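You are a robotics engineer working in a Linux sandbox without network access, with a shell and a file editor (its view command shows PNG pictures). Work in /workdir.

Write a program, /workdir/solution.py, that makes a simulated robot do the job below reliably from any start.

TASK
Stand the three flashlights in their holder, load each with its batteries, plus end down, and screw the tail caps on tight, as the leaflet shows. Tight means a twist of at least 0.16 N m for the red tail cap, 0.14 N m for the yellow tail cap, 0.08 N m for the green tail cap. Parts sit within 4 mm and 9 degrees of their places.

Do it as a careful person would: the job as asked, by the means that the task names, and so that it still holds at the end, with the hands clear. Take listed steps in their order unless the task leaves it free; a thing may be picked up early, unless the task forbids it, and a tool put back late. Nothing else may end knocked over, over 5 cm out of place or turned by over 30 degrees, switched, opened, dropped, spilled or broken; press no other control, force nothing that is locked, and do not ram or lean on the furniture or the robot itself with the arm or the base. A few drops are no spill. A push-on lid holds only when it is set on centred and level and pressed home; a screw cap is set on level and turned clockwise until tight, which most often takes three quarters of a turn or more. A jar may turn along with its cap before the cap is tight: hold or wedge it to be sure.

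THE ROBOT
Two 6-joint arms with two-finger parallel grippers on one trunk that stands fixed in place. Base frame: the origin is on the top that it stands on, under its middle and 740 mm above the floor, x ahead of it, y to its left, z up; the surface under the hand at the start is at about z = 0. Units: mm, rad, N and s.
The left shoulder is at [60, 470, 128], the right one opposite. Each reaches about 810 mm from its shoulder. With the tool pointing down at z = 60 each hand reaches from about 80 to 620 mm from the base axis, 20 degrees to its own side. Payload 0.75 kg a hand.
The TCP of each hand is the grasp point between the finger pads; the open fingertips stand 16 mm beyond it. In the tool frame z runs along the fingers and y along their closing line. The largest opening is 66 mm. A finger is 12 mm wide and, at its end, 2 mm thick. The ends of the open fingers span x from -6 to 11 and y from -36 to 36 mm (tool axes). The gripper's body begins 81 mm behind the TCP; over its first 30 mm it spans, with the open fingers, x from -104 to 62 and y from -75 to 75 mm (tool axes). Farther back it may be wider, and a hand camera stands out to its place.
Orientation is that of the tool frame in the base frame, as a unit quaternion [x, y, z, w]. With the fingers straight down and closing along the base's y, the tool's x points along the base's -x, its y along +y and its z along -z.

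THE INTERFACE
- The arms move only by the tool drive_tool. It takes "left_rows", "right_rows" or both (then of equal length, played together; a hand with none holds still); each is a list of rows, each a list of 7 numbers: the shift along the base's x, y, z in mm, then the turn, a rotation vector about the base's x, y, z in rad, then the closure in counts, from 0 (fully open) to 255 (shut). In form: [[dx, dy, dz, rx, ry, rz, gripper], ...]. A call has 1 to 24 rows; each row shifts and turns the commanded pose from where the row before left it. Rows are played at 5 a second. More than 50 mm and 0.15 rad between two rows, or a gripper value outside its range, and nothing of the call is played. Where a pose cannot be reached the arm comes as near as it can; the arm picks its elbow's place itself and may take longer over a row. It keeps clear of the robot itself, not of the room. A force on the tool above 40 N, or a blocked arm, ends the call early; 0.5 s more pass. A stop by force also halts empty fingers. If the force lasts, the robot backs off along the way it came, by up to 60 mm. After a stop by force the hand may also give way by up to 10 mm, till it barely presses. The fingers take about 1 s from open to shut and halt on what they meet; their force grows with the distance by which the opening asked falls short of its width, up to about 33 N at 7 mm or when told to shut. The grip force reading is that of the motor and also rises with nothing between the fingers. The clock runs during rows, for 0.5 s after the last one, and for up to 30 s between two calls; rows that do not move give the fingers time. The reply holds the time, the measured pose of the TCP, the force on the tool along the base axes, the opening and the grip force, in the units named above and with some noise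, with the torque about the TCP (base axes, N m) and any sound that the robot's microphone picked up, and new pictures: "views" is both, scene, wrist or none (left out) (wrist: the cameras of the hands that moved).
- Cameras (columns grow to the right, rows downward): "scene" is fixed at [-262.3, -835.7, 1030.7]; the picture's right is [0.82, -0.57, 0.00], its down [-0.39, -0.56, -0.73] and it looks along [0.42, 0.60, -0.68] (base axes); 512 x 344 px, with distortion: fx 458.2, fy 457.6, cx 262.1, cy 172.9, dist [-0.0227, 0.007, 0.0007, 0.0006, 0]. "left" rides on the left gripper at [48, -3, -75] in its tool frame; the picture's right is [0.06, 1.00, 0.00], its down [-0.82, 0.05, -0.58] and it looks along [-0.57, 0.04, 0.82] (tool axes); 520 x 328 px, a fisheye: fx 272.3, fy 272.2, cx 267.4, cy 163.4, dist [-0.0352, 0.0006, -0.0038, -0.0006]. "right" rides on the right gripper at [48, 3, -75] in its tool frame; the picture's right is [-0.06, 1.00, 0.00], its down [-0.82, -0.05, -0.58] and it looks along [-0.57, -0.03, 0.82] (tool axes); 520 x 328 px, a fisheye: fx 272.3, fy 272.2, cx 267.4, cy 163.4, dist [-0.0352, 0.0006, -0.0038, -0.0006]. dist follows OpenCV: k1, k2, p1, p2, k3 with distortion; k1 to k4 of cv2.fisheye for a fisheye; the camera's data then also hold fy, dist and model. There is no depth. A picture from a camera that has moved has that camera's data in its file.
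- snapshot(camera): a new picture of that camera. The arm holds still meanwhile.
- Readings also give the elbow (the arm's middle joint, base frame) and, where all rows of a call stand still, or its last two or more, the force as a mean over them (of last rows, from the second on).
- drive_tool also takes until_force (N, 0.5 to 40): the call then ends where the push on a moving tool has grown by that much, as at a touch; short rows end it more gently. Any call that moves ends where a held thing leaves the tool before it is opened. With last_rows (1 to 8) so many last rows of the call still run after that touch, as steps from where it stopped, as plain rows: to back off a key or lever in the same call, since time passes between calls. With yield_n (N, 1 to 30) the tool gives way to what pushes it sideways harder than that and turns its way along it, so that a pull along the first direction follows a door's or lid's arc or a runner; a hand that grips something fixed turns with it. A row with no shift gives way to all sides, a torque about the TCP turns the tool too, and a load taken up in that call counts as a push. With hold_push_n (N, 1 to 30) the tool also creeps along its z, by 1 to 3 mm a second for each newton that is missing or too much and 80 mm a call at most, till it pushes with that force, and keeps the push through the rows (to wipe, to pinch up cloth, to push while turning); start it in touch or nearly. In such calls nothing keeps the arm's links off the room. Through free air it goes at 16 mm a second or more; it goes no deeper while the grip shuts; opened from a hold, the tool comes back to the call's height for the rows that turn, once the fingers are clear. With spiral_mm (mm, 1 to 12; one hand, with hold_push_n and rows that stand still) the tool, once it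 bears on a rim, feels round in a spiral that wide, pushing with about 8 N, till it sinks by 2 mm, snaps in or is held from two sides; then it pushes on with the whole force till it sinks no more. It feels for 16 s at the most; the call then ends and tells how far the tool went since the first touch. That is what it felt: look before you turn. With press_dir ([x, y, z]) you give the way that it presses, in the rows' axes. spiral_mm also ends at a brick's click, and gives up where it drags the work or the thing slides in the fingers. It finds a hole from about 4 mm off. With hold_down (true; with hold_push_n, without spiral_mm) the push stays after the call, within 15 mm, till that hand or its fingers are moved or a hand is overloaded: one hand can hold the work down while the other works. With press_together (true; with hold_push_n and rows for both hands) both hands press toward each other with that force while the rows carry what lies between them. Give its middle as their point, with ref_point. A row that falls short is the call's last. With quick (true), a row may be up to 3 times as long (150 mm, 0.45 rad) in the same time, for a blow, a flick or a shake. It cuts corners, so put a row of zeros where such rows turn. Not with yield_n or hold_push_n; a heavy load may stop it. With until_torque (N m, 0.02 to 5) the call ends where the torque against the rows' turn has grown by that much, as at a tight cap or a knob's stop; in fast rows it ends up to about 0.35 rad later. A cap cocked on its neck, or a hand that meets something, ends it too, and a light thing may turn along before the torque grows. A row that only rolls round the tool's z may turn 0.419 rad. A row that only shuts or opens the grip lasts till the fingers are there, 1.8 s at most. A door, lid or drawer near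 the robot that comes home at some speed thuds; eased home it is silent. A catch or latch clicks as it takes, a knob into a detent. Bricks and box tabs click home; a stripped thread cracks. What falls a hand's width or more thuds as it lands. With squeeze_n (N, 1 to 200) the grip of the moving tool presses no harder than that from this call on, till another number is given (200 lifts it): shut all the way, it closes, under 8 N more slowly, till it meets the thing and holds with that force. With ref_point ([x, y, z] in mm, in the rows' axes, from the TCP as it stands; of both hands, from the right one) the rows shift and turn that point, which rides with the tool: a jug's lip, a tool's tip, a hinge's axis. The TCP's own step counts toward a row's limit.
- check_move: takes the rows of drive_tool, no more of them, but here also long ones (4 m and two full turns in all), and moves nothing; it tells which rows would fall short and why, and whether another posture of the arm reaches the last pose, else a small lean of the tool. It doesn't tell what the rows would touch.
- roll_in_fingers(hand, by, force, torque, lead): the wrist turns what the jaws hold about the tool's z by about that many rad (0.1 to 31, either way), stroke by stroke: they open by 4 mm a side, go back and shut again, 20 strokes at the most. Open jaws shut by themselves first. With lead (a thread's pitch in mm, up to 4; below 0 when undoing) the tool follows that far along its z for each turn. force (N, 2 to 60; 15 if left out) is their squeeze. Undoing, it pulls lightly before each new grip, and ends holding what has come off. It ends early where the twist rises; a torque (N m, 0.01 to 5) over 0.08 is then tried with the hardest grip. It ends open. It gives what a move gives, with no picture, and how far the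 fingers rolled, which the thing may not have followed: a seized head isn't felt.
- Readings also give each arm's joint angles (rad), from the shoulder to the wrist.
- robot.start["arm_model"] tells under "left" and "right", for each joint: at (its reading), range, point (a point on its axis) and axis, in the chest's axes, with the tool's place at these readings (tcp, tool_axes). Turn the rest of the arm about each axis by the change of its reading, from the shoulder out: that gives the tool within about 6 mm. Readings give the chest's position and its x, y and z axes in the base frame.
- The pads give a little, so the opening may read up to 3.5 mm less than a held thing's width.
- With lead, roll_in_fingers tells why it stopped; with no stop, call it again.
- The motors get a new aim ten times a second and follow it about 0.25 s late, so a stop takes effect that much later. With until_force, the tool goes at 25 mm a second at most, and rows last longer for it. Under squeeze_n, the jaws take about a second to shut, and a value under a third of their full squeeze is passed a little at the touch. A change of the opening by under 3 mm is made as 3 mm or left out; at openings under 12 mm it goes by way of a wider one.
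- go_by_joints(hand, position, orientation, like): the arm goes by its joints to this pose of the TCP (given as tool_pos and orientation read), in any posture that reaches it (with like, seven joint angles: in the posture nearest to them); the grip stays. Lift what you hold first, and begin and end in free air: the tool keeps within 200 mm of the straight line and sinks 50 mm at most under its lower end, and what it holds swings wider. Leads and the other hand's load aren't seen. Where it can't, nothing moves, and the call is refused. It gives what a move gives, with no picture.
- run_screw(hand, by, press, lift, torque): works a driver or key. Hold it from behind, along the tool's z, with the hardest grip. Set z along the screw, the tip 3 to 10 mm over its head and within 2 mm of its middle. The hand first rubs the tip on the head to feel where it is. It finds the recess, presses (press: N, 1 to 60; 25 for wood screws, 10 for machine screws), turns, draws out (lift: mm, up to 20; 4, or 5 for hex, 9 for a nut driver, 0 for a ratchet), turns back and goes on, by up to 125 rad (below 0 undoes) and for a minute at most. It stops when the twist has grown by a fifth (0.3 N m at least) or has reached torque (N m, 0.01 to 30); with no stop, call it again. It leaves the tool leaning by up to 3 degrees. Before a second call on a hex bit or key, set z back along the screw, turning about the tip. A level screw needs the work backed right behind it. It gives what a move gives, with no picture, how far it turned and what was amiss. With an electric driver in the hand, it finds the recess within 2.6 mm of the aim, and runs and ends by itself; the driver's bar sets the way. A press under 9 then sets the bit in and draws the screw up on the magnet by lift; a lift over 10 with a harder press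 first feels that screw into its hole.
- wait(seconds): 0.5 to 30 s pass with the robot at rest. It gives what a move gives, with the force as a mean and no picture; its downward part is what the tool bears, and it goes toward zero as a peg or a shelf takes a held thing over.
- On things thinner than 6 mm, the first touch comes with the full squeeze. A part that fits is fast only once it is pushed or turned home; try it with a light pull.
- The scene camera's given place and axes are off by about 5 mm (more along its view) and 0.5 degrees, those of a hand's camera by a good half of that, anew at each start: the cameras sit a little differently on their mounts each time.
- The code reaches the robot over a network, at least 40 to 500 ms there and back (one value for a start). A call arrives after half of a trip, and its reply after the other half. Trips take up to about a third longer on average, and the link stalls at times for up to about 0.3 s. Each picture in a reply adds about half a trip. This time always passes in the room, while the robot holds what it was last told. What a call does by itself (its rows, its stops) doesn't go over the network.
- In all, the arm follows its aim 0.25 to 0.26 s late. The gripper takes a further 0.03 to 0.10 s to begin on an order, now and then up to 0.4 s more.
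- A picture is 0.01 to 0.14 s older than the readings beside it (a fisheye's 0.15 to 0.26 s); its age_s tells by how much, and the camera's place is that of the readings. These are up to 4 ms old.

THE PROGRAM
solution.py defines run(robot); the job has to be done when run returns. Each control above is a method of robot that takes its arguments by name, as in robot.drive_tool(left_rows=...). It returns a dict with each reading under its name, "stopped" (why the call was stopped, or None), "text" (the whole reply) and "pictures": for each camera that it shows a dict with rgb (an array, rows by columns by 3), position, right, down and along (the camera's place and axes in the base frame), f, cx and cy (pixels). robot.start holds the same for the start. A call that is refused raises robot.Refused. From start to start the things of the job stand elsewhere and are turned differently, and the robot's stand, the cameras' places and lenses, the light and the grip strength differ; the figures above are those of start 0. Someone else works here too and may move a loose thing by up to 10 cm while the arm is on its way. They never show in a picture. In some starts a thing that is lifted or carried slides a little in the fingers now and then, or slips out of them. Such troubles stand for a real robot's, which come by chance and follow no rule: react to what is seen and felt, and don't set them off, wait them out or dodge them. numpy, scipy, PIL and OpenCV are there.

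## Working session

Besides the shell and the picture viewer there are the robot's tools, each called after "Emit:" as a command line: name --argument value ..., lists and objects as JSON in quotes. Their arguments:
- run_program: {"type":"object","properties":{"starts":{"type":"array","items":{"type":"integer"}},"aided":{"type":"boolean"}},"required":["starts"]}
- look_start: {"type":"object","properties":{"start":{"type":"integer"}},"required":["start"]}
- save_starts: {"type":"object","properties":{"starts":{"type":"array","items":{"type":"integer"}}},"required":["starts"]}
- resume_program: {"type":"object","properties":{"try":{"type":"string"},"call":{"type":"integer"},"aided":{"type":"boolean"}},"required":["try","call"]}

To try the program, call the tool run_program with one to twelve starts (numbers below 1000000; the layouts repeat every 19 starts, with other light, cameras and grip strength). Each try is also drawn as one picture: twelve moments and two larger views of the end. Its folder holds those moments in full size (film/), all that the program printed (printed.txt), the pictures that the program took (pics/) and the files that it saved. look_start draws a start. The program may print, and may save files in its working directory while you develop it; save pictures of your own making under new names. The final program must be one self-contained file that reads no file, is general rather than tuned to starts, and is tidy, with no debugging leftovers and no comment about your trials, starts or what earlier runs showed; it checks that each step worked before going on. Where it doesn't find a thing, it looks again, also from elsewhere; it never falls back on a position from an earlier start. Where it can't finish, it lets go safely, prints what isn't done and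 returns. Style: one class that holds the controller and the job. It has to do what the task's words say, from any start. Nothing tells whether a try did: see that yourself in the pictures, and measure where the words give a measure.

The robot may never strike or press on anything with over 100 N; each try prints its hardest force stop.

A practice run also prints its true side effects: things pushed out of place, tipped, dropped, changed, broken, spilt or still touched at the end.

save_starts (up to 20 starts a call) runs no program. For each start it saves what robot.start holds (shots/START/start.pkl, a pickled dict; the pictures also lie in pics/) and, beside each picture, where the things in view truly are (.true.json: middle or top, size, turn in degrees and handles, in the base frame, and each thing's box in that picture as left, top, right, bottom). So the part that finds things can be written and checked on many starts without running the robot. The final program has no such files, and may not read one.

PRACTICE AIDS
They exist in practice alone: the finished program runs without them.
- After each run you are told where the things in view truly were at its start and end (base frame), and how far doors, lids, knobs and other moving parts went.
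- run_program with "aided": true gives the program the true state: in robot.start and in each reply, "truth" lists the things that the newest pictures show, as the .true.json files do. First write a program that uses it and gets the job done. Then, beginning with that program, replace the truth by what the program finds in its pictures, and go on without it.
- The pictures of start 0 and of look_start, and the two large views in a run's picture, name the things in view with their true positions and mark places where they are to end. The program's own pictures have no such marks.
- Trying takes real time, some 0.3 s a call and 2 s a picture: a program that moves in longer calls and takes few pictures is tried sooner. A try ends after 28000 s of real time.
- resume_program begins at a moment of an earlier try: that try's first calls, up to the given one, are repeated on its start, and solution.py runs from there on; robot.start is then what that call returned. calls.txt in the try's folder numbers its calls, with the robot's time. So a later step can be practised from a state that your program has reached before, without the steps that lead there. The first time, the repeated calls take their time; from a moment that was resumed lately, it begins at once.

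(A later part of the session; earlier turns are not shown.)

```bash
cd /workdir && sed -n 1,290p src/e_job.py
```

```text
# ---------------------------------------------------------------- controller and job

class FlashlightJob:
    """Controls the two arms and does the job.

    Arms, cameras and things form a tree: each camera and thing has its pose in a parent's frame
    (None is the base), and a slot in the filter's covariance for the error of that pose.
    """

    def __init__(self, robot):
        self.robot, self.reading, self.rng = robot, robot.start, np.random.default_rng(0)
        self.things, self.arms = make_things(), []
        self.holder, self.setbacks = self.things[0], 0
        for n, hand in enumerate(HANDS):
            tool = self.read_tool(hand)
            q = backward(hand, tool, 0.5)
            arm = Bag(kind="arm", hand=hand, q=q, error=np.zeros(12), command=forward(hand, q + SAG), grip=0, drag=[0.05],
                      bias=SAG, free_bias=SAG, side=np.zeros(6), band=DEAD_BAND[0], slot=slice(18 * n, 18 * n + 12))
            mount = inverse(tool) @ read_picture(robot.start["pictures"][hand]).pose
            arm.camera = Bag(kind="camera", parent=arm, pose=mount, slot=slice(18 * n + 12, 18 * n + 18))
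            self.arms.append(arm)
        doubts = [OFFSET_DOUBT, DRIFT_DOUBT, MOUNT_DOUBT] * 2 + [np.zeros(6)] * len(self.things)
        self.cov = np.diag(np.concatenate(doubts)**2)
        self.field = distance_field(np.clip(2.2 * (map_points()[..., 0] - 380), 200, 280))
        self.bare = np.zeros(MAP_SHAPE[:2], bool)

    # ------------------------------------------------------------ the filter

    def posture(self, arm):
        """The arm's true joint angles, as far as they are known."""
        return arm.q + arm.error[:6] + arm.error[6:]

    def pose(self, node):
        """The pose of a tool, a camera or a thing in the base frame."""
        if node is None:
            return np.eye(4)
        if node.kind == "arm":
            return forward(node.hand, self.posture(node))
        if node.pose is None:
            raise Mishap(f"the {node.name} has been lost from sight")
        return self.pose(node.parent) @ node.pose

    def motions(self, node):
        """The small motion in the base frame that each of the filter's errors gives a node."""
        H = np.zeros((6, len(self.cov)))
        if node is not None and node.kind == "arm":
            H[:, node.slot] = np.tile(joint_motions(node.hand, self.posture(node)), 2)
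        elif node is not None:
            H = self.motions(node.parent)
            H[:, node.slot] = adjoint(self.pose(node))
        return H

    def relative(self, node, base):
        """A node's pose in the frame of base, and how the filter's errors move it there (own axes)."""
        T = self.pose(node)
        return inverse(self.pose(base)) @ T, adjoint(inverse(T)) @ (self.motions(node) - self.motions(base))

    def correct(self, H, info, pull):
        """The Kalman update for a measured small motion, given in information form."""
        gain = self.cov @ H.T @ np.linalg.inv(np.eye(6) + info @ H @ self.cov @ H.T)
        change, cov = gain @ pull, self.cov - gain @ info @ H @ self.cov
        self.cov = (cov + cov.T) / 2
        for arm in self.arms:
            arm.error += change[arm.slot]
        for node in [arm.camera for arm in self.arms] + self.known():
            node.pose = node.pose @ nudge(change[node.slot])

    def constrain(self, thing, base, pose, spread):
        """Tells the filter that a thing has this pose in the frame of base, with this covariance."""
        T, H = self.relative(thing, base)
        step, info = inverse(T) @ pose, np.linalg.inv(spread)
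        self.correct(H, info, info @ np.concatenate([step[:3, 3], rotation_vector(step[:3, :3])]))

    def attach(self, thing, parent):
        """From now on a thing moves with this parent."""
        pose, H = self.relative(thing, parent)
        A = np.eye(len(self.cov))
        A[thing.slot] = H
        thing.parent, thing.pose, self.cov = parent, pose, A @ self.cov @ A.T

    def assume(self, thing, parent, pose, spread):
        """Forgets what was known of a thing's pose and sets a new one."""
        self.cov[thing.slot], self.cov[:, thing.slot] = 0, 0
        thing.parent, thing.pose, self.cov[thing.slot, thing.slot] = parent, pose, spread

    def set_joints(self, arm, q):
        """Takes new joint readings; the part of the arm's error that depends on its posture fades."""
        keep = np.exp(-np.linalg.norm((q - arm.q) * Q_WEIGHT) / DRIFT_WAY)
        drift = slice(arm.slot.start + 6, arm.slot.stop)
        arm.q, arm.error[6:] = q, keep * arm.error[6:]
        self.cov[drift] *= keep
        self.cov[:, drift] *= keep
        self.cov[drift, drift] += np.diag(DRIFT_DOUBT**2 * (1 - keep**2))

    def loosen(self, thing, *doubts):
        """Tells the filter that a thing may have moved by about this much along and about its own axes."""
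        self.cov[thing.slot, thing.slot] += np.diag(np.array(doubts, float)**2)

    def known(self):
        return [t for t in self.things if self.is_known(t)]

    def is_known(self, node):
        return node is None or node.kind == "arm" or node.pose is not None and self.is_known(node.parent)

    def other(self, arm):
        return self.arms[arm is self.arms[0]]

    def load(self, arm):
        """The thing in an arm's fingers, or None."""
        return next((t for t in self.things if t.parent is arm), None)

    # ------------------------------------------------------------ moving

    def read_tool(self, hand):
        return frame(Rotation.from_quat(self.reading[f"{hand}_orientation"]).as_matrix(), self.reading[f"{hand}_tool_pos"])

    def opening(self, arm):
        return self.reading[f"{arm.hand}_opening"]

    def order(self, control, **arguments):
        """Calls one of the robot's controls and takes in its readings."""
        self.reading = getattr(self.robot, control)(**arguments)
        for arm in self.arms:
            q = backward(arm.hand, self.read_tool(arm.hand), 0.5)
            self.set_joints(arm, arm.q if q is None else q)
        return self.reading

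    def drive(self, arm, rows, **options):
        """Plays rows on one arm; returns why it was stopped, or None."""
        for some in np.array_split(np.array(rows), 1 + (len(rows) - 1) // 24):
            reading = self.order("drive_tool", **{f"{arm.hand}_rows": [[*map(float, row), arm.grip] for row in some]}, **options)
            if reading["stopped"]:
                arm.command, arm.side = self.read_tool(arm.hand), np.zeros(6)
                return reading["stopped"]
            if f"{arm.hand} hand out of reach" in reading["text"]:
                arm.command, arm.bias, arm.side = forward(arm.hand, arm.q + arm.free_bias), arm.free_bias, np.zeros(6)
                return "stopped at the end of its reach" if np.abs(rows).max() > 0.01 else None
            for row in some:
                arm.command = frame(Rotation.from_rotvec(row[3:]).as_matrix() @ arm.command[:3, :3], arm.command[:3, 3] + row[:3])
        return None

    def play(self, arm, postures, still=1, free=True, learn=False):
        """Drives through true postures; each joint's command leads by its bias and its friction's dead band.

        free tells that the arm touches nothing at the end, learn that the way is short enough to judge the bands.
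        """
        start, side, rows = arm.q, arm.side, []
        last, before, command, run = start, arm.command, backward(arm.hand, arm.command, 0.5), np.zeros(6)
        for q in np.array(postures).reshape(-1, 6) - (self.posture(arm) - arm.q):
            side, run, last = np.clip(side + (q - last) / 0.0005, -1, 1), run * (run * (q - last) >= 0) + q - last, q
            command = q + arm.bias + side * arm.band
            T = forward(arm.hand, command)
            row = np.concatenate([T[:3, 3] - before[:3, 3], rotation_vector(T[:3, :3] @ before[:3, :3].T)])
            parts = 1 + int(max(np.linalg.norm(row[:3]) / 49, np.linalg.norm(row[3:]) / 0.147))
            rows, before = rows + [row / parts] * parts, T
        stopped = self.drive(arm, rows + [np.zeros(6)] * still)
        if stopped:
            raise Mishap(f"the {arm.hand} arm was {stopped}")
        if command is not None:
            lag, moved = command - arm.q, (arm.q - start) * side
            sure = (np.abs(side) == 1) & ((run * side > 0.04) | (moved > 0.003) & (moved < 2 * run * side + 0.02))
            side = np.where(sure, side, np.clip((lag - arm.bias) / arm.band, -1, 1))
            turned = learn & sure & (side * arm.side < -0.9) & (moved < 0.08)
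            arm.band = np.clip(arm.band + turned * 0.12 * ((lag - arm.bias) * side - arm.band), *DEAD_BAND[1:])
            arm.side, arm.bias = side, lag - side * arm.band
        if free and len(postures):
            arm.free_bias = arm.bias

    def relax(self, arm):
        """Takes the command back to where the arm presses on nothing."""
        arm.bias, arm.side = arm.free_bias, np.zeros(6)
        self.play(arm, [self.posture(arm)], free=False)

    def glide(self, arm, goal, step=6.0, tip=np.zeros(3), free=True, learn=True):
        """Takes the tool to a pose, its point tip on a straight line; free tells that it touches nothing."""
        T = self.pose(arm)
        w = rotation_vector(goal[:3, :3] @ T[:3, :3].T)
        w *= max(0, 1 - 0.006 / (np.linalg.norm(w) + 1e-9))
        a, b = apply(T, tip), apply(goal, tip)
        end, postures = backward(arm.hand, goal, Q_SLACK), []
        bend = 0 if end is None else np.abs(end - self.posture(arm)).max()
        for t in easing(max(np.linalg.norm(b - a), 250 * np.linalg.norm(w), 170 * bend) / step):
            R = Rotation.from_rotvec(t * w).as_matrix() @ T[:3, :3]
            postures.append(backward(arm.hand, frame(R, a + t * (b - a) - R @ tip), Q_SLACK))
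        if any(q is None for q in postures):
            raise Mishap(f"the {arm.hand} arm can't reach that far")
        self.play(arm, postures, free=free, learn=free and learn)

    def trim(self, arm, goal, tip, sideways, upward):
        """A small correction of the point tip, made by the joints that friction will upset least."""
        T, q = self.pose(arm), self.posture(arm)
        scale = 1 / np.array([sideways, sideways, upward, 0.02, 0.02, 0.03])
        J = scale[:, None] * (adjoint(shift(*-apply(T, tip))) @ joint_motions(arm.hand, q))
        error = scale * np.concatenate([apply(goal, tip) - apply(T, tip), rotation_vector(goal[:3, :3] @ T[:3, :3].T)])
        choices = []
        for used in np.array(list(product((0, 1), repeat=6))):
            A = J * used
            change = np.linalg.solve(A.T @ A + np.eye(6) / 0.06**2, A.T @ error)
            doubt = used * (0.0004 + 0.15 * np.abs(np.sign(change) - arm.side) * arm.band)
            choices.append((((A @ change - error)**2).sum() + ((J * doubt)**2).sum() + change @ change / 0.06**2, change))
        change = min(choices, key=lambda c: c[0])[1]
        self.play(arm, q + easing(np.abs(change).max() / 0.02)[:, None] * change, learn=True)

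    def on_tool(self, arm):
        """Balls in the tool frame that cover the hand and what it holds."""
        thing, balls = self.load(arm), hand_balls(self.opening(arm))
        return balls if thing is None else np.vstack([balls, load_balls(thing, thing.pose)])

    def world(self, arm, ignore=(), with_other=True):
        """What an arm has to keep clear of."""
        blocks = [(self.pose(t) @ shift(0, 0, t.length / 2),
                   np.array([130, 50, t.length / 2] if t is self.holder else [t.radius, t.length / 2]))
                  for t in self.known() if t.parent is not arm and t not in ignore]
        blocks += [t.ghost for t in self.things if t.ghost is not None]
        blocks += [(shift(x + 10, y, 0), ARM_BASE) for x, y, _ in SHOULDER.values()]
        other = self.other(arm)
        P, radius = arm_balls(other.hand, self.posture(other) if with_other else PARKED * MIRROR[other.hand], self.on_tool(other))
        return Bag(field=self.field, floor=0.0, blocks=blocks, balls=np.vstack([POLE, np.column_stack([P[0], radius + 10])]))

    def room(self, arm):
        """The least gap between an arm and what stands around it."""
        return clearance(arm.hand, self.posture(arm), self.on_tool(arm), self.world(arm, with_other=False)).min()

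    def try_travel(self, arm, goal):
        """Takes an arm through free air to a posture; False if no way is free."""
        thing, world, on_tool = self.load(arm), self.world(arm), self.on_tool(arm)
        alone = clearance(arm.hand, goal, on_tool, self.world(arm, with_other=False))
        if (clearance(arm.hand, goal, on_tool, world) < np.minimum(alone, 30) - 1).any():
            return False
        upright = thing is not None and thing.kind == "light" and self.pose(thing)[2, 2] > 0.9
        path = find_path(arm.hand, self.posture(arm), goal, on_tool, world, self.rng, thing.pose[:3, 2] if upright else None)
        if path is None:
            return False
        self.play(arm, pace(arm.hand, path, 26 if thing else 38))
        return True

    def travel(self, arm, goal):
        """Takes an arm to a posture; the other arm makes way if it has to."""
        if not self.try_travel(arm, goal):
            self.park(self.other(arm))
            if not self.try_travel(arm, goal):
                raise Mishap(f"no free way was found for the {arm.hand} arm")

    def park(self, arm):
        """Takes an arm back to its own side; False if no way is free."""
        home = PARKED * MIRROR[arm.hand]
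        return np.abs(self.posture(arm) - home).max() < 0.1 or self.try_travel(arm, home)

    def rise(self, arm, height, step=15.0):
        """Lifts the tool point straight up by this much, or as far as the arm reaches; an empty hand may lean for it."""
        T = self.pose(arm)
        across = unit(np.cross(T[:3, 3] - SHOULDER[arm.hand], UP))
        goals = [frame(Rotation.from_rotvec(lean * across).as_matrix() @ T[:3, :3], T[:3, 3] + z * UP)
                 for z in np.arange(height, 0, -5.0) for lean in ((0,) if self.load(arm) else (0, 0.08, 0.16, 0.25))]
        goal = next((T for T in goals if backward(arm.hand, T) is not None), None)
        if goal is not None:
            self.glide(arm, goal, step, learn=False)

    # ------------------------------------------------------------ seeing

    def snap(self, arm):
        view = read_picture(self.robot.snapshot(camera=arm.hand)["pictures"][arm.hand])
        other = self.other(arm)
        P, radius = arm_balls(other.hand, self.posture(other), self.on_tool(other))
        view.arm, view.q, view.screens = arm, arm.q, np.vstack([POLE, np.column_stack([P[0], radius])])
        view.clear = clear_of_fingers(view, arm.camera.pose, self.opening(arm))
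        balls = hand_balls(self.opening(other))
        P = apply(inverse(self.pose(arm.camera)) @ self.pose(other), balls[:, :3])
        for point, uv, radius in zip(P, project(view.lens, P), balls[:, 3]):
            if point[2] > 50:
                cv2.circle(view.clear, tuple(uv.astype(int).tolist()), int(1.5 + view.lens.f[0] * radius / np.linalg.norm(point)), 0, -1)
        return view

    def bodies(self, view, skip=None):
        """The known things with their poses in a picture's camera, its arm being where it took it."""
        self.set_joints(view.arm, view.q)
        into = inverse(self.pose(view.arm.camera))
        return [(t, into @ self.pose(t)) for t in self.known() if t is not skip]

    def measure(self, view, thing, extra=0.0):
        """Fits a thing to a picture near its expected pose, with some extra covariance; or None."""
        others = self.bodies(view, thing)
        T, H = self.relative(thing, view.arm.camera)
        spread = H @ self.cov @ H.T + extra + np.diag([1e-2] * 3 + [1e-6] * 3)
        result = fit(view, lambda pose: contour(view, thing, pose, others), T,
                     1.5 * spread + picture_doubt(thing, T, UP * thing.length / 2))
        if result is None or result.count < 12:
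            return result and Bag(support=0.0, surprise=0.0)
```

```bash
cd /workdir && sed -n 290,546p src/e_job.py; cat src/f_plan.py
```

```text
            return result and Bag(support=0.0, surprise=0.0)
        damp = np.linalg.inv(np.eye(6) + result.info @ picture_doubt(thing, T, result.edge.points[result.borne].mean(0)))
        info, pull = damp @ result.info, damp @ result.pull
        push = np.linalg.solve(np.eye(6) + info @ spread, pull)
        return Bag(H=H, info=info, pull=pull, support=result.support, surprise=push @ spread @ push, edge=result.edge)

    def track(self, view, thing, wanted):
        """Follows a thing in a picture: True if it is seen, False if it is gone, None if that can't be told.

        A wanted thing may have moved a little; any other serves as a landmark only where it fits well.
        """
        first = self.measure(view, thing)
        if first is None:
            return None
        if wanted and (first.support < 0.65 or first.surprise > 25):
            extra = self.looseness(thing)
            second = self.measure(view, thing, extra)
            if second and second.surprise < 16 and second.support > max(0.55, first.support + 0.2 * (first.surprise < 25) - 0.05):
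                self.cov[thing.slot, thing.slot] += extra
                self.correct(second.H, second.info, second.pull)
                return True
        if first.support > (0.48 if wanted else 0.6) and first.surprise < (25 if wanted else 16):
            self.correct(first.H, first.info, first.pull)
            return True
        share = self.share(view, thing, 0.6)
        return False if share is not None and share < 0.15 else None

    def share(self, view, thing, least=0.0):
        """How much of a thing's colour a picture shows where it should be; None if that place is hidden."""
        others = self.bodies(view, thing)
        ray = np.linspace(self.pose(view.arm.camera)[:3, 3], middle(thing, self.pose(thing)), 30)[:, None]
        if (np.linalg.norm(ray - view.screens[:, :3], axis=2) < view.screens[:, 3] + 30).any():
            return None
        return colour_share(view, thing, self.relative(thing, view.arm.camera)[0], others, least)

    def play_of(self, thing):
        """How a held or seated thing may move unforeseen: a pivot in its own frame, and the covariance there."""
        if thing.parent is self.holder:
            return shift(0, 0, PLATE_TOP - thing.pose[2, 3]), np.diag(np.array([0.6, 0.6, 2, 0.03, 0.03, 0.05])**2)
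        axis = np.kron(np.eye(2), thing.pose[:3, 2])
        spread = np.diag(np.array([2.5, 0.2, 2.5, 0.01, 0.12, 0.01])**2) + axis.T @ np.diag([5.0**2, 0.05**2]) @ axis
        return inverse(thing.pose) @ shift(*PADS), spread

    def looseness(self, thing):
        """The covariance of a small unforeseen move of a thing."""
        if thing.parent is None:
            return spread_on_table(thing, thing.pose, 8, 0.15)
        pivot, spread = self.play_of(thing)
        return adjoint(pivot) @ spread @ adjoint(pivot).T

    def refit(self, view, thing):
        """Seeks a held or seated thing that has moved a good deal, from poses scattered around the expected one."""
        pose, extra, (pivot, spread), tries = thing.pose, self.looseness(thing), self.play_of(thing), []
        for step in self.rng.multivariate_normal(np.zeros(6), 7 * spread, 30):
            thing.pose = pose @ pivot @ nudge(step) @ inverse(pivot)
            result = self.measure(view, thing, extra)
            if result and result.support > 0.62 and result.surprise < 16:
                tries.append((thing.pose, result))
        thing.pose, result = max(tries, key=lambda t: t[1].support * len(t[1].edge.uv)**0.3, default=(pose, None))
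        if result:
            self.cov[thing.slot, thing.slot] += extra
            self.correct(result.H, result.info, result.pull)
        return bool(result)

    def rest_on_table(self, thing, lift=0.0, doubt=0.4):
        """Tells the filter that a thing stands or lies on the table, in the way that it seems to."""
        pose = self.pose(thing)
        stance = min(stances(thing, True), key=lambda T: abs(T[2, 2] - pose[2, 2]))
        axis, centre = pose[:3, 2], middle(thing, pose)
        wanted = unit(axis * [1, 1, 0]) * np.hypot(*stance[:2, 2]) + UP * stance[2, 2]
        level = frame(Rotation.align_vectors(wanted, axis)[0].as_matrix() @ pose[:3, :3])
        level[:3, 3] = [*centre[:2], middle(thing, stance)[2] + lift] - middle(thing, level)
        self.constrain(thing, None, level, spread_on_table(thing, level, 300, 3, doubt))

    def find(self, thing, body, views, fallen=False):
        """Looks in some pictures for a thing with this body and, if it is there, begins to track it."""
        found = []
        for view in views:
            others = self.bodies(view)
            found += [Bag(score=score, pose=pose, view=view, at=middle(thing, pose)[:2])
                      for score, pose in detect(view, self.pose(view.arm.camera), body, others, fallen)]
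        for t in self.known():
            if t.parent is None and t is not self.holder and thing is not self.holder:
                found = [f for f in found if np.linalg.norm(f.at - middle(t, t.pose)[:2]) > t.radius + thing.radius - 4]
        found = [f for f in found if f.at[0] < 620]
        if not found:
            return False
        near = 18 if thing.kind == "cell" else 50
        best = max(found, key=lambda f: 2 * f.score + sum(
            max([g.score - 0.25 for g in found if g.view is view and np.linalg.norm(g.at - f.at) < near] + [0]) for view in views))
        self.set_joints(best.view.arm, best.view.q)
        self.assume(thing, best.view.arm.camera, inverse(self.pose(best.view.arm.camera)) @ best.pose, np.zeros((6, 6)))
        first = self.measure(best.view, thing, np.diag([9.0] * 3 + [1e-3] * 3))
        self.cov[thing.slot, thing.slot] = np.diag([1e3] * 3 + [0.05, 0.05, 0.05 if thing.kind in ("holder", "light") else 1e-4])
        if first is None or first.support < 0.4:
            thing.pose = None
            return False
        self.correct(first.H, first.info, first.pull)
        self.attach(thing, None)
        for _ in range(2):
            self.rest_on_table(thing, *(() if thing.kind != "cell" else (2.5, 3.0) if fallen else (REST_LIFT, 0.6)))
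        for view in views:
            if view is not best.view:
                result = self.measure(view, thing)
                if result and result.support > 0.5 and result.surprise < 25:
                    self.correct(result.H, result.info, result.pull)
        return True

    def calibrate_mount(self, arm, views):
        """Finds how the camera sits on the hand from the open fingers, which all its pictures share."""
        mine = [view for view in views if view.arm is arm]
        view = read_picture(dict(mine[0].picture, rgb=np.percentile([v.rgb for v in mine], 65, axis=0)))
        view.clear = np.pad(np.ones(np.array(view.wood.shape) - 6, np.float32), 3)
        T, H = self.relative(arm, arm.camera)
        result = fit(view, lambda pose: finger_contour(view, pose), T, H @ self.cov @ H.T + np.eye(6) * 1e-8)
        if result and result.support > 0.5:
            damp = np.linalg.inv(np.eye(6) + result.info @ np.diag(np.array([0.3, 0.2, 0.5, 0.006, 0.006, 0.006])**2))
            self.correct(H, damp @ result.info, damp @ result.pull)

    def map_obstacles(self, views):
        """Marks as taken whatever part of the table is neither seen bare nor explained by a known thing."""
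        points, self.bare = map_points(), np.zeros(MAP_SHAPE[:2], bool)
        for view in views:
            self.set_joints(view.arm, view.q)
            P = apply(inverse(self.pose(view.arm.camera)), points)
            self.bare |= (sample(bare_table(view), project(view.lens, P)) > 0.9) & (np.linalg.norm(P, axis=-1) < 720)
        taken = ~self.bare
        for t in self.known():
            d = np.abs(apply(inverse(self.pose(t)), points) - UP * t.length / 2)
            taken &= ((d[..., 0] > 165) | (d[..., 1] > 85) if t is self.holder else np.linalg.norm(d, axis=-1) > 85
                      if t.kind == "cell" else np.hypot(d[..., 0], d[..., 1]) > t.radius + 45)
        labels = ndimage.label(ndimage.binary_closing(ndimage.binary_opening(taken, np.ones((2, 2))), np.ones((5, 5))))[0]
        taken = (labels > 0) & (np.bincount(labels.ravel())[labels] > 14)
        depth = np.cumsum(taken & (points[..., 0] > 400), axis=0) * MAP_STEP
        self.field = distance_field(taken * np.clip(50 + 2.2 * depth, 95, 280))

    def take_views(self, spots):
        """A picture from each spot (an arm and a posture) that can be reached."""
        views = []
        for arm, q in spots:
            self.park(self.other(arm))
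            if self.try_travel(arm, q):
                views.append(self.snap(arm))
        return views

    def find_holder(self, views):
        """Looks for the holder where it was last, and then by each of its colours."""
        holder = self.holder
        if holder.last_pose is not None:
            self.assume(holder, None, holder.last_pose, spread_on_table(holder, holder.last_pose, 5, 0.03))
            if sum(bool(self.track(view, holder, False)) for view in views) > 0:
                return
            holder.pose = None
        contents = [t for t in self.things if t.parent is holder]
        for kit in (KITS[1], KITS[0], KITS[2]):
            if self.find(holder, assembly(holder, contents, kit), views):
                return

    def find_missing(self, views):
        """Looks in some pictures for all things whose place isn't known."""
        now = [arm.q for arm in self.arms]
        if self.holder.pose is None:
            self.find_holder(views)
        for thing in sorted(self.things[1:], key=lambda t: ("light", "cap", "cell").index(t.kind)):
            if thing.pose is None and not thing.done:
                if not self.find(thing, thing, views, thing.fallen) and (thing.last_pose is not None or thing.sought) and not thing.fallen:
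                    thing.fallen = self.find(thing, thing, views, True)
        for thing in self.known():
            thing.ghost, thing.sought = None, 0
        for arm, q in zip(self.arms, now):
            self.set_joints(arm, q)

    def survey(self):
        """Finds all things and maps what else stands on the table."""
        for arm in self.arms:
            self.rise(arm, 290 - self.pose(arm)[2, 3])
        self.park(self.arms[0])
        views = self.take_views([(arm, q * MIRROR[arm.hand]) for arm in self.arms for q in SURVEY])
        now = [arm.q for arm in self.arms]
        for arm in self.arms:
            self.calibrate_mount(arm, views)
        self.find_missing(views)
        self.map_obstacles(views)
        for arm, q in zip(self.arms, now):
            self.set_joints(arm, q)

    def search(self, thing):
        """Looks again for a missing thing: first around its last place, then all over the table."""
        def remoteness(spot):
            camera = forward(spot[0].hand, spot[1]) @ spot[0].camera.pose
            ray = (np.array([300, 0, 0]) if thing.last_pose is None else thing.last_pose[:3, 3] * [1, 1, 0]) - camera[:3, 3]
            return np.linalg.norm(ray) / 600 - unit(ray) @ unit(camera[:3, 2] + 0.2 * -camera[:3, 1]) + bool(self.load(spot[0]))

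        for arm in self.arms:
            if self.room(arm) < 15:
                self.rise(arm, 290 - self.pose(arm)[2, 3])
        scatter = 0.04 + 0.05 * thing.sought
        spots = [(arm, np.clip(q * MIRROR[arm.hand] + self.rng.normal(size=6) * scatter, Q_LOW, Q_HIGH)) for arm in self.arms for q in SURVEY]
        order, views = np.argsort([remoteness(spot) for spot in spots]), []
        for some in (order[:4], order[4:]):
            views += self.take_views([spots[n] for n in sorted(some)])
            self.find_missing(views)
            if self.is_known(thing):
                return
        thing.ghost, thing.sought = None, thing.sought + 1
        raise Mishap(f"the {thing.name} is nowhere to be seen")

    def forget(self, thing):
        """Gives up a thing's pose; until it has been looked for, the arms keep clear of wherever it may be."""
        top = max([thing.length] + [t.pose[2, 3] + t.length for t in self.things if t.parent is thing])
        thing.last_pose, thing.parent, thing.pose = self.pose(thing), None, None
        thing.fallen |= thing.kind == "cell"
        if top > 100:
            thing.ghost = shift(*thing.last_pose[:2, 3], top / 2), np.array([thing.radius + 100, top / 2])

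    def follow(self, view, wanted=()):
        """Follows the near things in a picture, the wanted ones last; returns those that it shows."""
        eye = self.pose(view.arm.camera)[:3, 3]
        near = [t for t in self.known() if np.linalg.norm(middle(t, self.pose(t)) - eye) < 480]
        verdicts = [(t, self.track(view, t, t in wanted)) for t in sorted(near, key=lambda t: t in wanted)]
        seen = [t for t, found in verdicts if found]
        for thing, found in verdicts:
            if found is False and thing.parent is None and not any(t.parent is thing for t in seen):
                self.forget(thing)
        return seen

    def look(self, arms, *wanted, spare=()):
        """Takes a picture with each of these arms; each wanted thing but the spare ones has to be seen in one of them."""
        views, seen = [], []
        for arm in arms:
            views.append(self.snap(arm))
            seen += self.follow(views[-1], wanted)
        for thing in wanted:
            if self.is_known(thing) and (thing in seen or thing.parent is not None and any(self.refit(v, thing) for v in views)):
                continue
            if thing not in spare:
                root = self.holder if thing.parent is self.holder else thing
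                if root.parent is None and root.pose is not None and not any(root in (t, t.parent) for t in seen):
                    self.forget(root)
                raise Mishap(f"the {thing.name} is not seen where it was expected")
        return views

    def watch(self, arm, point, blind):
        """Brings an idle arm's camera to see a point across the direction blind; False if it can't get there."""
        poses = [viewpoint(point, *where) for where in product((190, 240, 300, 380), circle(24), (0.5, 0.75, 1.0))]
        q = np.array([self.posture(arm)] + [q for q in (backward(arm.hand, T, -0.12) for T in poses) if q is not None])
        links, world = chain(arm.hand, q), self.world(arm)
        sight = point - links.tcp - links.tool @ arm.camera.pose[:3, 3]
        ray, far = unit(sight), np.linalg.norm(sight, axis=1)
        hidden = gaps(point - np.linspace(70, 180, 12)[:, None, None] * ray, world).min(0)
        aside = np.linalg.norm(np.einsum("nij,ni->nj", links.tool, ray) - SIGHT, axis=1)
        room = clearance(arm.hand, q, self.on_tool(arm), world).min(1)
        costs = (4 * (unit(ray[:, :2]) @ unit(blind[:2]))**2 + (far / 300)**2 + 3 * (ray[:, 2] + 0.4)**2 + 2 * ramp(room, 70, 30)
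                 + 3 * ramp(hidden, 25, 0) + 0.1 * q[:, 3]**2 + 0.05 * q[:, 5]**2 + 0.4 * (np.arange(len(q)) > 0)
                 + 0.5 * self.setbacks * self.rng.uniform(size=len(q)))
        costs[(room < 30) | (aside > 0.2) | (far > 400)] = np.inf
        return any(n == 0 or self.try_travel(arm, q[n]) for n in np.argsort(costs)[:4] if np.isfinite(costs[n]))

    # ------------------------------------------------------------ planning

    def goal_of(self, thing):
        """Where a thing is to be let go: in which base, at which poses, and how far above them it enters."""
        kit = thing.kit
        if thing.kind == "light":
            return Bag(base=self.holder, entry=SOCKET_TOP - PLATE_TOP, tilts=(0, 0.9, 1.1) if thing.fallen else (0,),
                       seats=[shift(kit.socket, SOCKET_Y, PLATE_TOP) @ spin(a) for a in circle(6)])
        entry, tilts = (17.0, (0.95, 1.1, 1.25, 1.4)) if thing.kind == "cell" else (CAP_ENTRY, (0, 0.3))
        return Bag(base=self.light_of(kit), entry=entry, tilts=tilts,
                   seats=[shift(0, 0, kit.height - entry) @ spin(a) for a in circle(24)])

    def light_of(self, kit):
        return next(t for t in self.things if t.kit is kit and t.kind == "light")

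    def hover_height(self, thing):
        """How far above its grasp the hand waits, with the fingertips clear of the thing."""
        return {"light": 56.0, "cap": 40.0, "cell": thing.radius + 28}[thing.kind]

    def rate_picks(self, arm, thing, pose, grasps):
        world = self.world(arm, [thing], with_other=False)
        world.floor, hover = -12.0, self.hover_height(thing)
        ways = [(T, shift(0, 0, hover) @ T, backed_off(thing, T, hover)) for T in pose @ np.array(grasps)]
        return rate(arm.hand, ways, hand_balls(open_width(thing)), world)

    def rate_seats(self, arm, thing, goal, grasp):
        """How awkward each seat of a goal is for a thing held with this grasp."""
        poses = [self.pose(goal.base) @ seat @ grasp for seat in goal.seats]
        world = self.world(arm, [thing] + [goal.base] * (thing.kind != "light"), with_other=False)
        world.floor = -12.0
        return rate(arm.hand, [(T, shift(0, 0, goal.entry + 16) @ T) for T in poses], hand_balls(grip_width(thing) + 14), world)

    def plan(self, thing, pose, goal):
        """The best arm and grasp to take a thing from a pose to a goal, or None; a held thing keeps its grasp."""
        if pose is None:
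            cost = self.rate_seats(thing.parent, thing, goal, inverse(thing.pose)).min()
            return Bag(cost=cost, arm=thing.parent, grasp=None) if np.isfinite(cost) else None
        lying = abs(pose[2, 2]) < 0.5
        down = np.arctan2(-pose[2, 1], -pose[2, 0])
        spins = down + np.array([0, -0.25, 0.25]) if lying else circle(24)
        period = 4 if len(goal.seats) == 6 else 1
        best = Bag(cost=np.inf)
        for arm in (arm for arm in self.arms if self.load(arm) in (None, thing)):
            for tilt, roll in [(tilt, roll) for tilt in goal.tilts for roll in ((0, np.pi) if tilt else (0,))]:
                grasps = [spin(a) @ grasp_pose(thing, tilt, roll) for a in spins]
                costs = self.rate_picks(arm, thing, pose, grasps) + 0.7 * (tilt - goal.tilts[len(goal.tilts) // 3])**2 + 1.5 * roll
                costs += 25 * (spins - down)**2 if lying else 0.5 * (tilt > 0)
                costs += 0.4 * self.setbacks * self.rng.uniform(size=len(costs))
                for n in range(period):
                    if np.isfinite(costs[n::period]).any():
                        costs[n::period] += self.rate_seats(arm, thing, goal, grasps[n]).min()
                if costs.min() < best.cost:
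                    best = Bag(cost=costs.min(), arm=arm, grasp=grasps[np.argmin(costs)])
        return best if np.isfinite(best.cost) else None

    def plan_relay(self, thing, pose, goal=None):
        """A free spot on the table, as a goal, from which an arm can go on to the goal; with the plan to get there.

        A cell is laid down there, and so is anything that stands on its wrong end; all else is stood up.
        """
        spots = map_points()[::3, ::3][ndimage.binary_erosion(self.bare, np.ones((7, 7)))[::3, ::3]]
        inverted = self.pose(thing)[2, 2] < -0.5
        lay = inverted or thing.kind == "cell"
        world = Bag(**{**vars(self.world(self.arms[0], [thing], False)), "floor": -99.0})
        room = gaps(spots + 12 * UP, world) - (max(thing.length / 2, thing.radius) if lay else thing.radius)
        reach = np.array([np.linalg.norm((spots - SHOULDER[hand])[:, :2], axis=1) for hand in HANDS])
        order = np.argsort(reach.max(0) - 2 * np.minimum(room, 60))
        best = Bag(cost=np.inf)
        for count, n in enumerate(order[room[order] > 18][:150]):
            if count >= 24 and np.isfinite(best.cost):
                break
            stance = stances(thing, True)[-2 - self.rng.integers(24)] if lay else np.eye(4)
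            resting = shift(*(spots[n] - middle(thing, stance) * [1, 1, 0])) @ stance
            tilts = (2.2, 2.4) if inverted else (1.2, 1.55, 1.9) if lay else (0, 0.25, 0.5, 0.8)
            stop = Bag(base=None, entry=0.0, tilts=tilts, seats=[resting @ spin(a) for a in circle(24)])
            second = Bag(cost=0.0) if goal is None or inverted else self.plan(thing, resting, goal)
            first = second and self.plan(thing, pose, stop)
            if first and first.cost + second.cost + ramp(room[n], 50, 15) < best.cost:
                best = Bag(cost=first.cost + second.cost + ramp(room[n], 50, 15), plan=first, goal=stop)
        return best if np.isfinite(best.cost) else None
```

```bash
cd /workdir && cat src/g_steps.py src/h_caps.py
```

```text
    # ------------------------------------------------------------ handling

    def set_opening(self, arm, width):
        grip = int(round(255 * max(1 - width / FULL_OPENING, 0)))
        if grip != arm.grip:
            arm.grip = grip
            self.play(arm, [], still=2)

    def miss(self, arm, goal, tip):
        """How far the tool's point tip is from where it is at the goal: sideways, and upward."""
        d = apply(self.pose(arm), tip) - apply(goal, tip)
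        return np.hypot(d[0], d[1]), d[2]

    def steer(self, arm, goal, tip, sideways, upward=2.0, step=6.0):
        """Moves to a pose, and on until the point tip is within these distances of its place."""
        bias, stalls = arm.free_bias, 0
        for _ in range(5):
            off, high = self.miss(arm, goal, tip)
            turned = np.abs(self.pose(arm) - goal)[:3, :3].max()
            if off < sideways and abs(high) < upward and turned < 0.03:
                break
            if np.hypot(off, high) > 5 or turned > 0.04:
                self.glide(arm, goal, step, tip)
                stalls += np.hypot(*self.miss(arm, goal, tip)) > max(5, 0.85 * np.hypot(off, high))
            else:
                self.trim(arm, goal, tip, sideways, upward)
            if stalls == 2:
                arm.free_bias = bias
                raise Mishap(f"the {arm.hand} arm is held up")

    def arrive(self, arm, poses):
        """Travels to the first of these poses that the arm reaches with room around it."""
        world, on_tool = self.world(arm, with_other=False), self.on_tool(arm)
        postures = [q for q in (backward(arm.hand, T) for T in poses) if q is not None]
        if not postures:
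            raise Mishap(f"the {arm.hand} arm can't reach that far")
        self.travel(arm, next((q for q in postures if clearance(arm.hand, q, on_tool, world).min() > 20), postures[-1]))

    def take_hold(self, arm, thing, grasp):
        """Brings the open hand to a thing, under the eye of its camera, and grips it."""
        def goal(distance):
            return backed_off(thing, self.pose(thing) @ grasp, distance)

        hover = self.hover_height(thing)
        self.set_opening(arm, open_width(thing))
        self.arrive(arm, [goal(hover + more) for more in (70, 45, 20, 0)])
        self.look([arm], thing)
        self.steer(arm, goal(hover), PADS, 2.5, 5.0, 10.0)
        view, = self.look([arm], thing)
        if thing.kind == "cell" and plus_sign(view, thing, self.relative(thing, arm.camera)[0], self.pose(thing)[2, :3]) < 0:
            self.forget(thing)
            raise Mishap(f"the {thing.name} has its plus end the other way")
        self.steer(arm, goal(9), PADS, 2.0, 4.0)
        self.look([arm], thing)
        for distance in (0.0, 2.0, 3.5):
            self.steer(arm, goal(distance), PADS, 1.2, 1.2, 4.0)
            self.set_opening(arm, 0)
            excess = self.opening(arm) - grip_width(thing)
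            if -5 < excess < 1.5:
                return
            self.set_opening(arm, open_width(thing))
            if excess < 0:
                break
        raise Mishap(f"the fingers did not close on the {thing.name}")

    def pick(self, arm, thing, grasp):
        """Takes a thing and lifts it; a flashlight is first drawn out from under the rim of an arm's base."""
        self.take_hold(arm, thing, grasp)
        self.attach(thing, arm)
        self.centre_in_fingers(thing)
        for shoulder in SHOULDER.values():
            outward = (self.pose(thing)[:3, 3] - shoulder) * [1, 1, 0]
            missing = BASE_OVERHANG + thing.radius - np.linalg.norm(outward)
            if thing.kind == "light" and missing > 0:
                self.glide(arm, shift(0, 0, 8) @ self.pose(arm), 4.0, learn=False)
                self.glide(arm, shift(*(unit(outward) * missing)) @ self.pose(arm), 4.0, learn=False)
        self.rise(arm, 45, 8.0)
        self.look([arm], thing)

    def centre_in_fingers(self, thing):
        """Tells the filter that the closing fingers have brought a thing's axis midway between them."""
        about_pads = adjoint(inverse(thing.pose) @ shift(*PADS))
        self.cov[thing.slot, thing.slot] += about_pads @ np.diag(np.array([0.8, 3, 0.8, 0.03, 0.03, 0.03])**2) @ about_pads.T
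        axis, pinch = thing.pose[:3, 2], apply(inverse(thing.pose), PADS) * UP
        pose = frame(Rotation.align_vectors(axis * [1, 0, 1], axis)[0].as_matrix() @ thing.pose[:3, :3])
        pose[:3, 3] = apply(thing.pose, pinch) * [1, 0, 1] - apply(pose, pinch)
        normal = unit(np.cross(axis, [0, 1, 0]))
        spread = np.diag([1e4, 0.3**2, 1e4, 10, 10, 10])
        spread[3:, 3:] -= (10 - 0.015**2) * np.outer(normal, normal)
        self.constrain(thing, thing.parent, pose, about_pads @ spread @ about_pads.T)

    def least_known_way(self, thing, base):
        """The level direction in which a thing's place in a base is least known, scaled by that doubt."""
        H = self.pose(thing)[:2, :3] @ self.relative(thing, base)[1][:3]
        values, vectors = np.linalg.eigh(H @ self.cov @ H.T)
        return vectors[:, 1] * np.sqrt(values[1])

    def line_up(self, arm, thing, goal):
        """Carries a held thing to just above its goal.

        Returns the tool's pose for any height above the seat, and the arms whose cameras see it.
        """
        costs = self.rate_seats(arm, thing, goal, inverse(thing.pose))
        seat, watcher = goal.seats[np.argmin(costs)], self.other(arm)
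        eyes, watched, spare = [arm], [thing] + [goal.base] * (goal.base is not None), [thing] * (goal.base is None)
        if not np.isfinite(costs.min()):
            raise Mishap(f"the {thing.name} can't be brought to its place the way it is held")

        def tool(height):
            return self.pose(goal.base) @ shift(0, 0, height) @ seat @ inverse(thing.pose)

        self.arrive(arm, [tool(goal.entry + more) for more in (42, 32, 22)])
        mouth = apply(self.pose(goal.base) @ seat, UP * goal.entry)
        if goal.base is not None and self.load(watcher) is None and self.watch(watcher, mouth, mouth - self.pose(arm.camera)[:3, 3]):
            eyes.append(watcher)
        self.look(eyes, *watched, spare=spare)
        self.steer(arm, tool(goal.entry + 16), thing.pose[:3, 3], 2.5, 5.0)
        self.look(eyes, *watched, spare=spare)
        if goal.base is not None:
            self.steer(arm, tool(goal.entry + 6), thing.pose[:3, 3], 1.0, 3.0)
            for attempt in range(4):
                self.look(eyes, *watched)
                blind = self.least_known_way(thing, goal.base)
                if attempt < 2 and np.linalg.norm(blind) > 0.6 and watcher in eyes:
                    self.watch(watcher, mouth, blind)
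                elif self.miss(arm, tool(0), thing.pose[:3, 3])[0] < 1.0:
                    break
                self.steer(arm, tool(goal.entry + 6), thing.pose[:3, 3], 0.7, 3.0)
        return tool, eyes

    def insert(self, arm, thing, goal, press):
        """Lowers a held thing into its base, down to the seat and by press beyond; returns the arms that watch."""
        tool, eyes = self.line_up(arm, thing, goal)
        tip = thing.pose[:3, 3]
        for twist in {"light": (0, 0.15, -0.3, 0.45, -0.6), "cell": (0, 0), "cap": ()}[thing.kind]:
            thing.pose = thing.pose @ spin(twist)
            self.glide(arm, tool(goal.entry - 9), 3.0, tip, free=False)
            if self.miss(arm, tool(0), tip)[1] < goal.entry - 5.5:
                break
        if self.miss(arm, tool(0), tip)[1] < goal.entry - 5.5 or thing.kind == "cap":
            self.glide(arm, tool(-press), 3.0, tip, free=False)
            self.look(eyes, goal.base, thing, spare=[thing] * (thing.kind == "cell"))
            off, high = self.miss(arm, tool(0), thing.pose[:3, 3])
            if off < 4 and high < max(goal.entry - 9, 1.6):
                return eyes
        raise Mishap(f"the {thing.name} does not go in")

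    def let_go(self, arm, thing, base):
        self.relax(arm)
        self.attach(thing, base)
        self.loosen(thing, 1.5, 1.5, 3, 0.03, 0.03, 0.03)
        self.set_opening(arm, open_width(thing))

    def set_down(self, arm, thing, goal):
        """Puts a held thing on the table; if the table holds it up early, it is let go there."""
        tool, _ = self.line_up(arm, thing, goal)
        with suppress(Mishap):
            self.steer(arm, tool(4), thing.pose[:3, 3], 4.0, 2.0)
            self.glide(arm, shift(0, 0, -2) @ tool(0), 2.5, thing.pose[:3, 3], free=False)
        self.let_go(arm, thing, None)
        self.rest_on_table(thing)
        thing.fallen = abs(thing.pose[2, 2]) < 0.5
        self.rise(arm, self.hover_height(thing), 10.0)
        self.look([arm], thing, spare=[thing])

    def fetch(self, thing):
        """Gets a thing into a hand that can take it to its goal, by way of the table if need be."""
        goal = self.goal_of(thing)
        for _ in range(3):
            pose = None if thing.parent in self.arms else self.pose(thing)
            direct = self.plan(thing, pose, goal)
            relay = direct is None and self.plan_relay(thing, pose, goal)
            if not (direct or relay):
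                break
            plan = direct or relay.plan
            if pose is not None:
                self.pick(plan.arm, thing, plan.grasp)
            if direct:
                return plan.arm, goal
            self.set_down(plan.arm, thing, relay.goal)
        raise Mishap(f"no way was found to handle the {thing.name}")

    # ------------------------------------------------------------ screwing

    def headroom(self, arm, cap):
        """How far above a cap's middle an arm can hold its tool point with the hand upright."""
        d = middle(cap, self.pose(cap)) - SHOULDER[arm.hand]
        return np.sqrt(max(REACH**2 - d[0]**2 - d[1]**2, 0)) - HAND - d[2]

    def roll(self, arm, end, step, lead=0.0, **options):
        """Turns the last joint to the angle end, advancing by lead for each turn; returns why it was stopped."""
        angle, axis = end - arm.q[5], arm.command[:3, 2]
        count = 1 + int(abs(angle) / step)
        stopped = self.drive(arm, [np.concatenate([axis * lead / 2 / np.pi, axis]) * angle / count] * count, **options)
        if stopped and "torque" not in stopped:
            raise Mishap(f"the {arm.hand} arm was {stopped}")
        return stopped

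    def roll_range(self, arm, cap):
        """The angles between which the last joint can turn from where it is, the hand around a cap touching nothing."""
        def gaps_at_angles(with_other):
            world = self.world(arm, [cap, self.light_of(cap.kit)], with_other)
            return clearance(arm.hand, q, hand_balls(grip_width(cap) + 16), world).min(1)

        angles = np.linspace(Q_LOW[5], Q_HIGH[5], 41) * 0.95
        q = np.column_stack([np.tile(self.posture(arm)[:5], (len(angles), 1)), angles])
        if (gaps_at_angles(True) < np.minimum(gaps_at_angles(False), 25) - 1).any():
            self.park(self.other(arm))
        gap, now = gaps_at_angles(True), np.argmin(np.abs(angles - arm.q[5]))
        runs = ndimage.label(gap >= min(4, gap[now]))[0]
        return angles[runs == runs[now]][[0, -1]]

    def twist(self, arm):
        """The clockwise torque that an arm's last joint exerts at rest."""
        self.drive(arm, np.zeros((3, 6)))
        return -self.read_tool(arm.hand)[:3, 2] @ self.reading[f"{arm.hand}_moment"]

    def is_aligned(self, arm, cap):
        held = self.relative(arm, cap)[0]
        return held[2, 2] < -0.996 and np.hypot(*apply(held, PADS * UP)[:2]) < 3

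    def align(self, arm, cap):
        """Centres the open hand on a cap's axis, the cap as deep between the fingers as the arm's reach demands."""
        for _ in range(3):
            self.look([arm], cap)
            held, deeper = self.relative(arm, cap)[0], np.clip(10 - self.headroom(arm, cap), 0, 22)
            goal = self.pose(cap) @ spin(np.arctan2(-held[1, 0], -held[0, 0])) @ grasp_pose(cap, 0) @ shift(0, 0, deeper)
            off, high = self.miss(arm, goal, PADS)
            if off < 1.8 and abs(high) < 3 and held[2, 2] < -0.9985:
                break
            self.steer(arm, goal, PADS, 1.2, 2.0, 4.0)

    def bear_on(self, arm, cap):
        """Brings a gripped cap upright over its socket and presses it down lightly."""
        seat = self.seat_of(cap)
        held = self.relative(arm, cap)[0]
        self.glide(arm, self.pose(self.holder) @ shift(0, 0, -5) @ seat @ held, 3.0, PADS, free=False)
        self.assume(cap, self.holder, seat, np.diag(np.array([2, 2, 1, 0.02, 0.02, 0.01])**2))

    def regrip(self, arm, cap, way):
        """Lets go of a cap, turns the wrist against this way as far as it goes and grips the cap again."""
        self.relax(arm)
        self.set_opening(arm, grip_width(cap) + 16)
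        self.settle(cap)
        if not self.is_aligned(arm, cap):
            self.align(arm, cap)
        self.roll(arm, self.roll_range(arm, cap)[int(way < 0)], 0.14)
        self.align(arm, cap)
        self.set_opening(arm, 0)
        if abs(self.opening(arm) - grip_width(cap) + 1.5) > 3:
            raise Mishap(f"the fingers did not close on the {cap.name}")
        self.bear_on(arm, cap)

    def stroke_left(self, arm, cap, way):
        """How far the wrist can turn a cap this way, after a new grip if that would be too little."""
        if way * (self.roll_range(arm, cap)[int(way > 0)] - arm.q[5]) < 0.8 or self.pose(arm)[2, 2] > -0.996:
            self.regrip(arm, cap, way)
        return way * (self.roll_range(arm, cap)[int(way > 0)] - arm.q[5])

    def wind(self, arm, cap, end):
        """Turns a gripped cap stroke by stroke until it has been turned to the angle end; True if it binds before."""
        way = np.sign(end - cap.turned)
        for _ in range(40):
            if way * (end - cap.turned) < 0.3:
                break
            angle, start = min(self.stroke_left(arm, cap, way), abs(end - cap.turned)), arm.q[5]
            bound = self.roll(arm, start + way * angle, 0.1, PITCH, until_torque=cap.kit.twist * (1 if way > 0 else 4))
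            cap.turned += arm.q[5] - start
            if bound:
                return True
            if way > 0:
                arm.drag.append(self.twist(arm))
        return False

    def tighten(self, arm, cap):
        """Turns a cap on in small steps until it bears its twist with a margin; False if it goes on turning."""
        self.stroke_left(arm, cap, 1)
        start, wanted = arm.q[5], np.median(arm.drag) + 1.3 * cap.kit.twist + 0.02
        for _ in range(30):
            self.drive(arm, [np.concatenate([np.zeros(3), 0.02 * arm.command[:3, 2]])])
            if self.twist(arm) > wanted and self.twist(arm) > wanted - 0.01:
                break
        cap.turned += arm.q[5] - start
        return self.twist(arm) > wanted - 0.03

    def release_cap(self, arm, cap):
        self.let_go(arm, cap, self.holder)
        self.settle(cap)
        self.settle(self.light_of(cap.kit))
        self.rise(arm, 50, 10.0)
```

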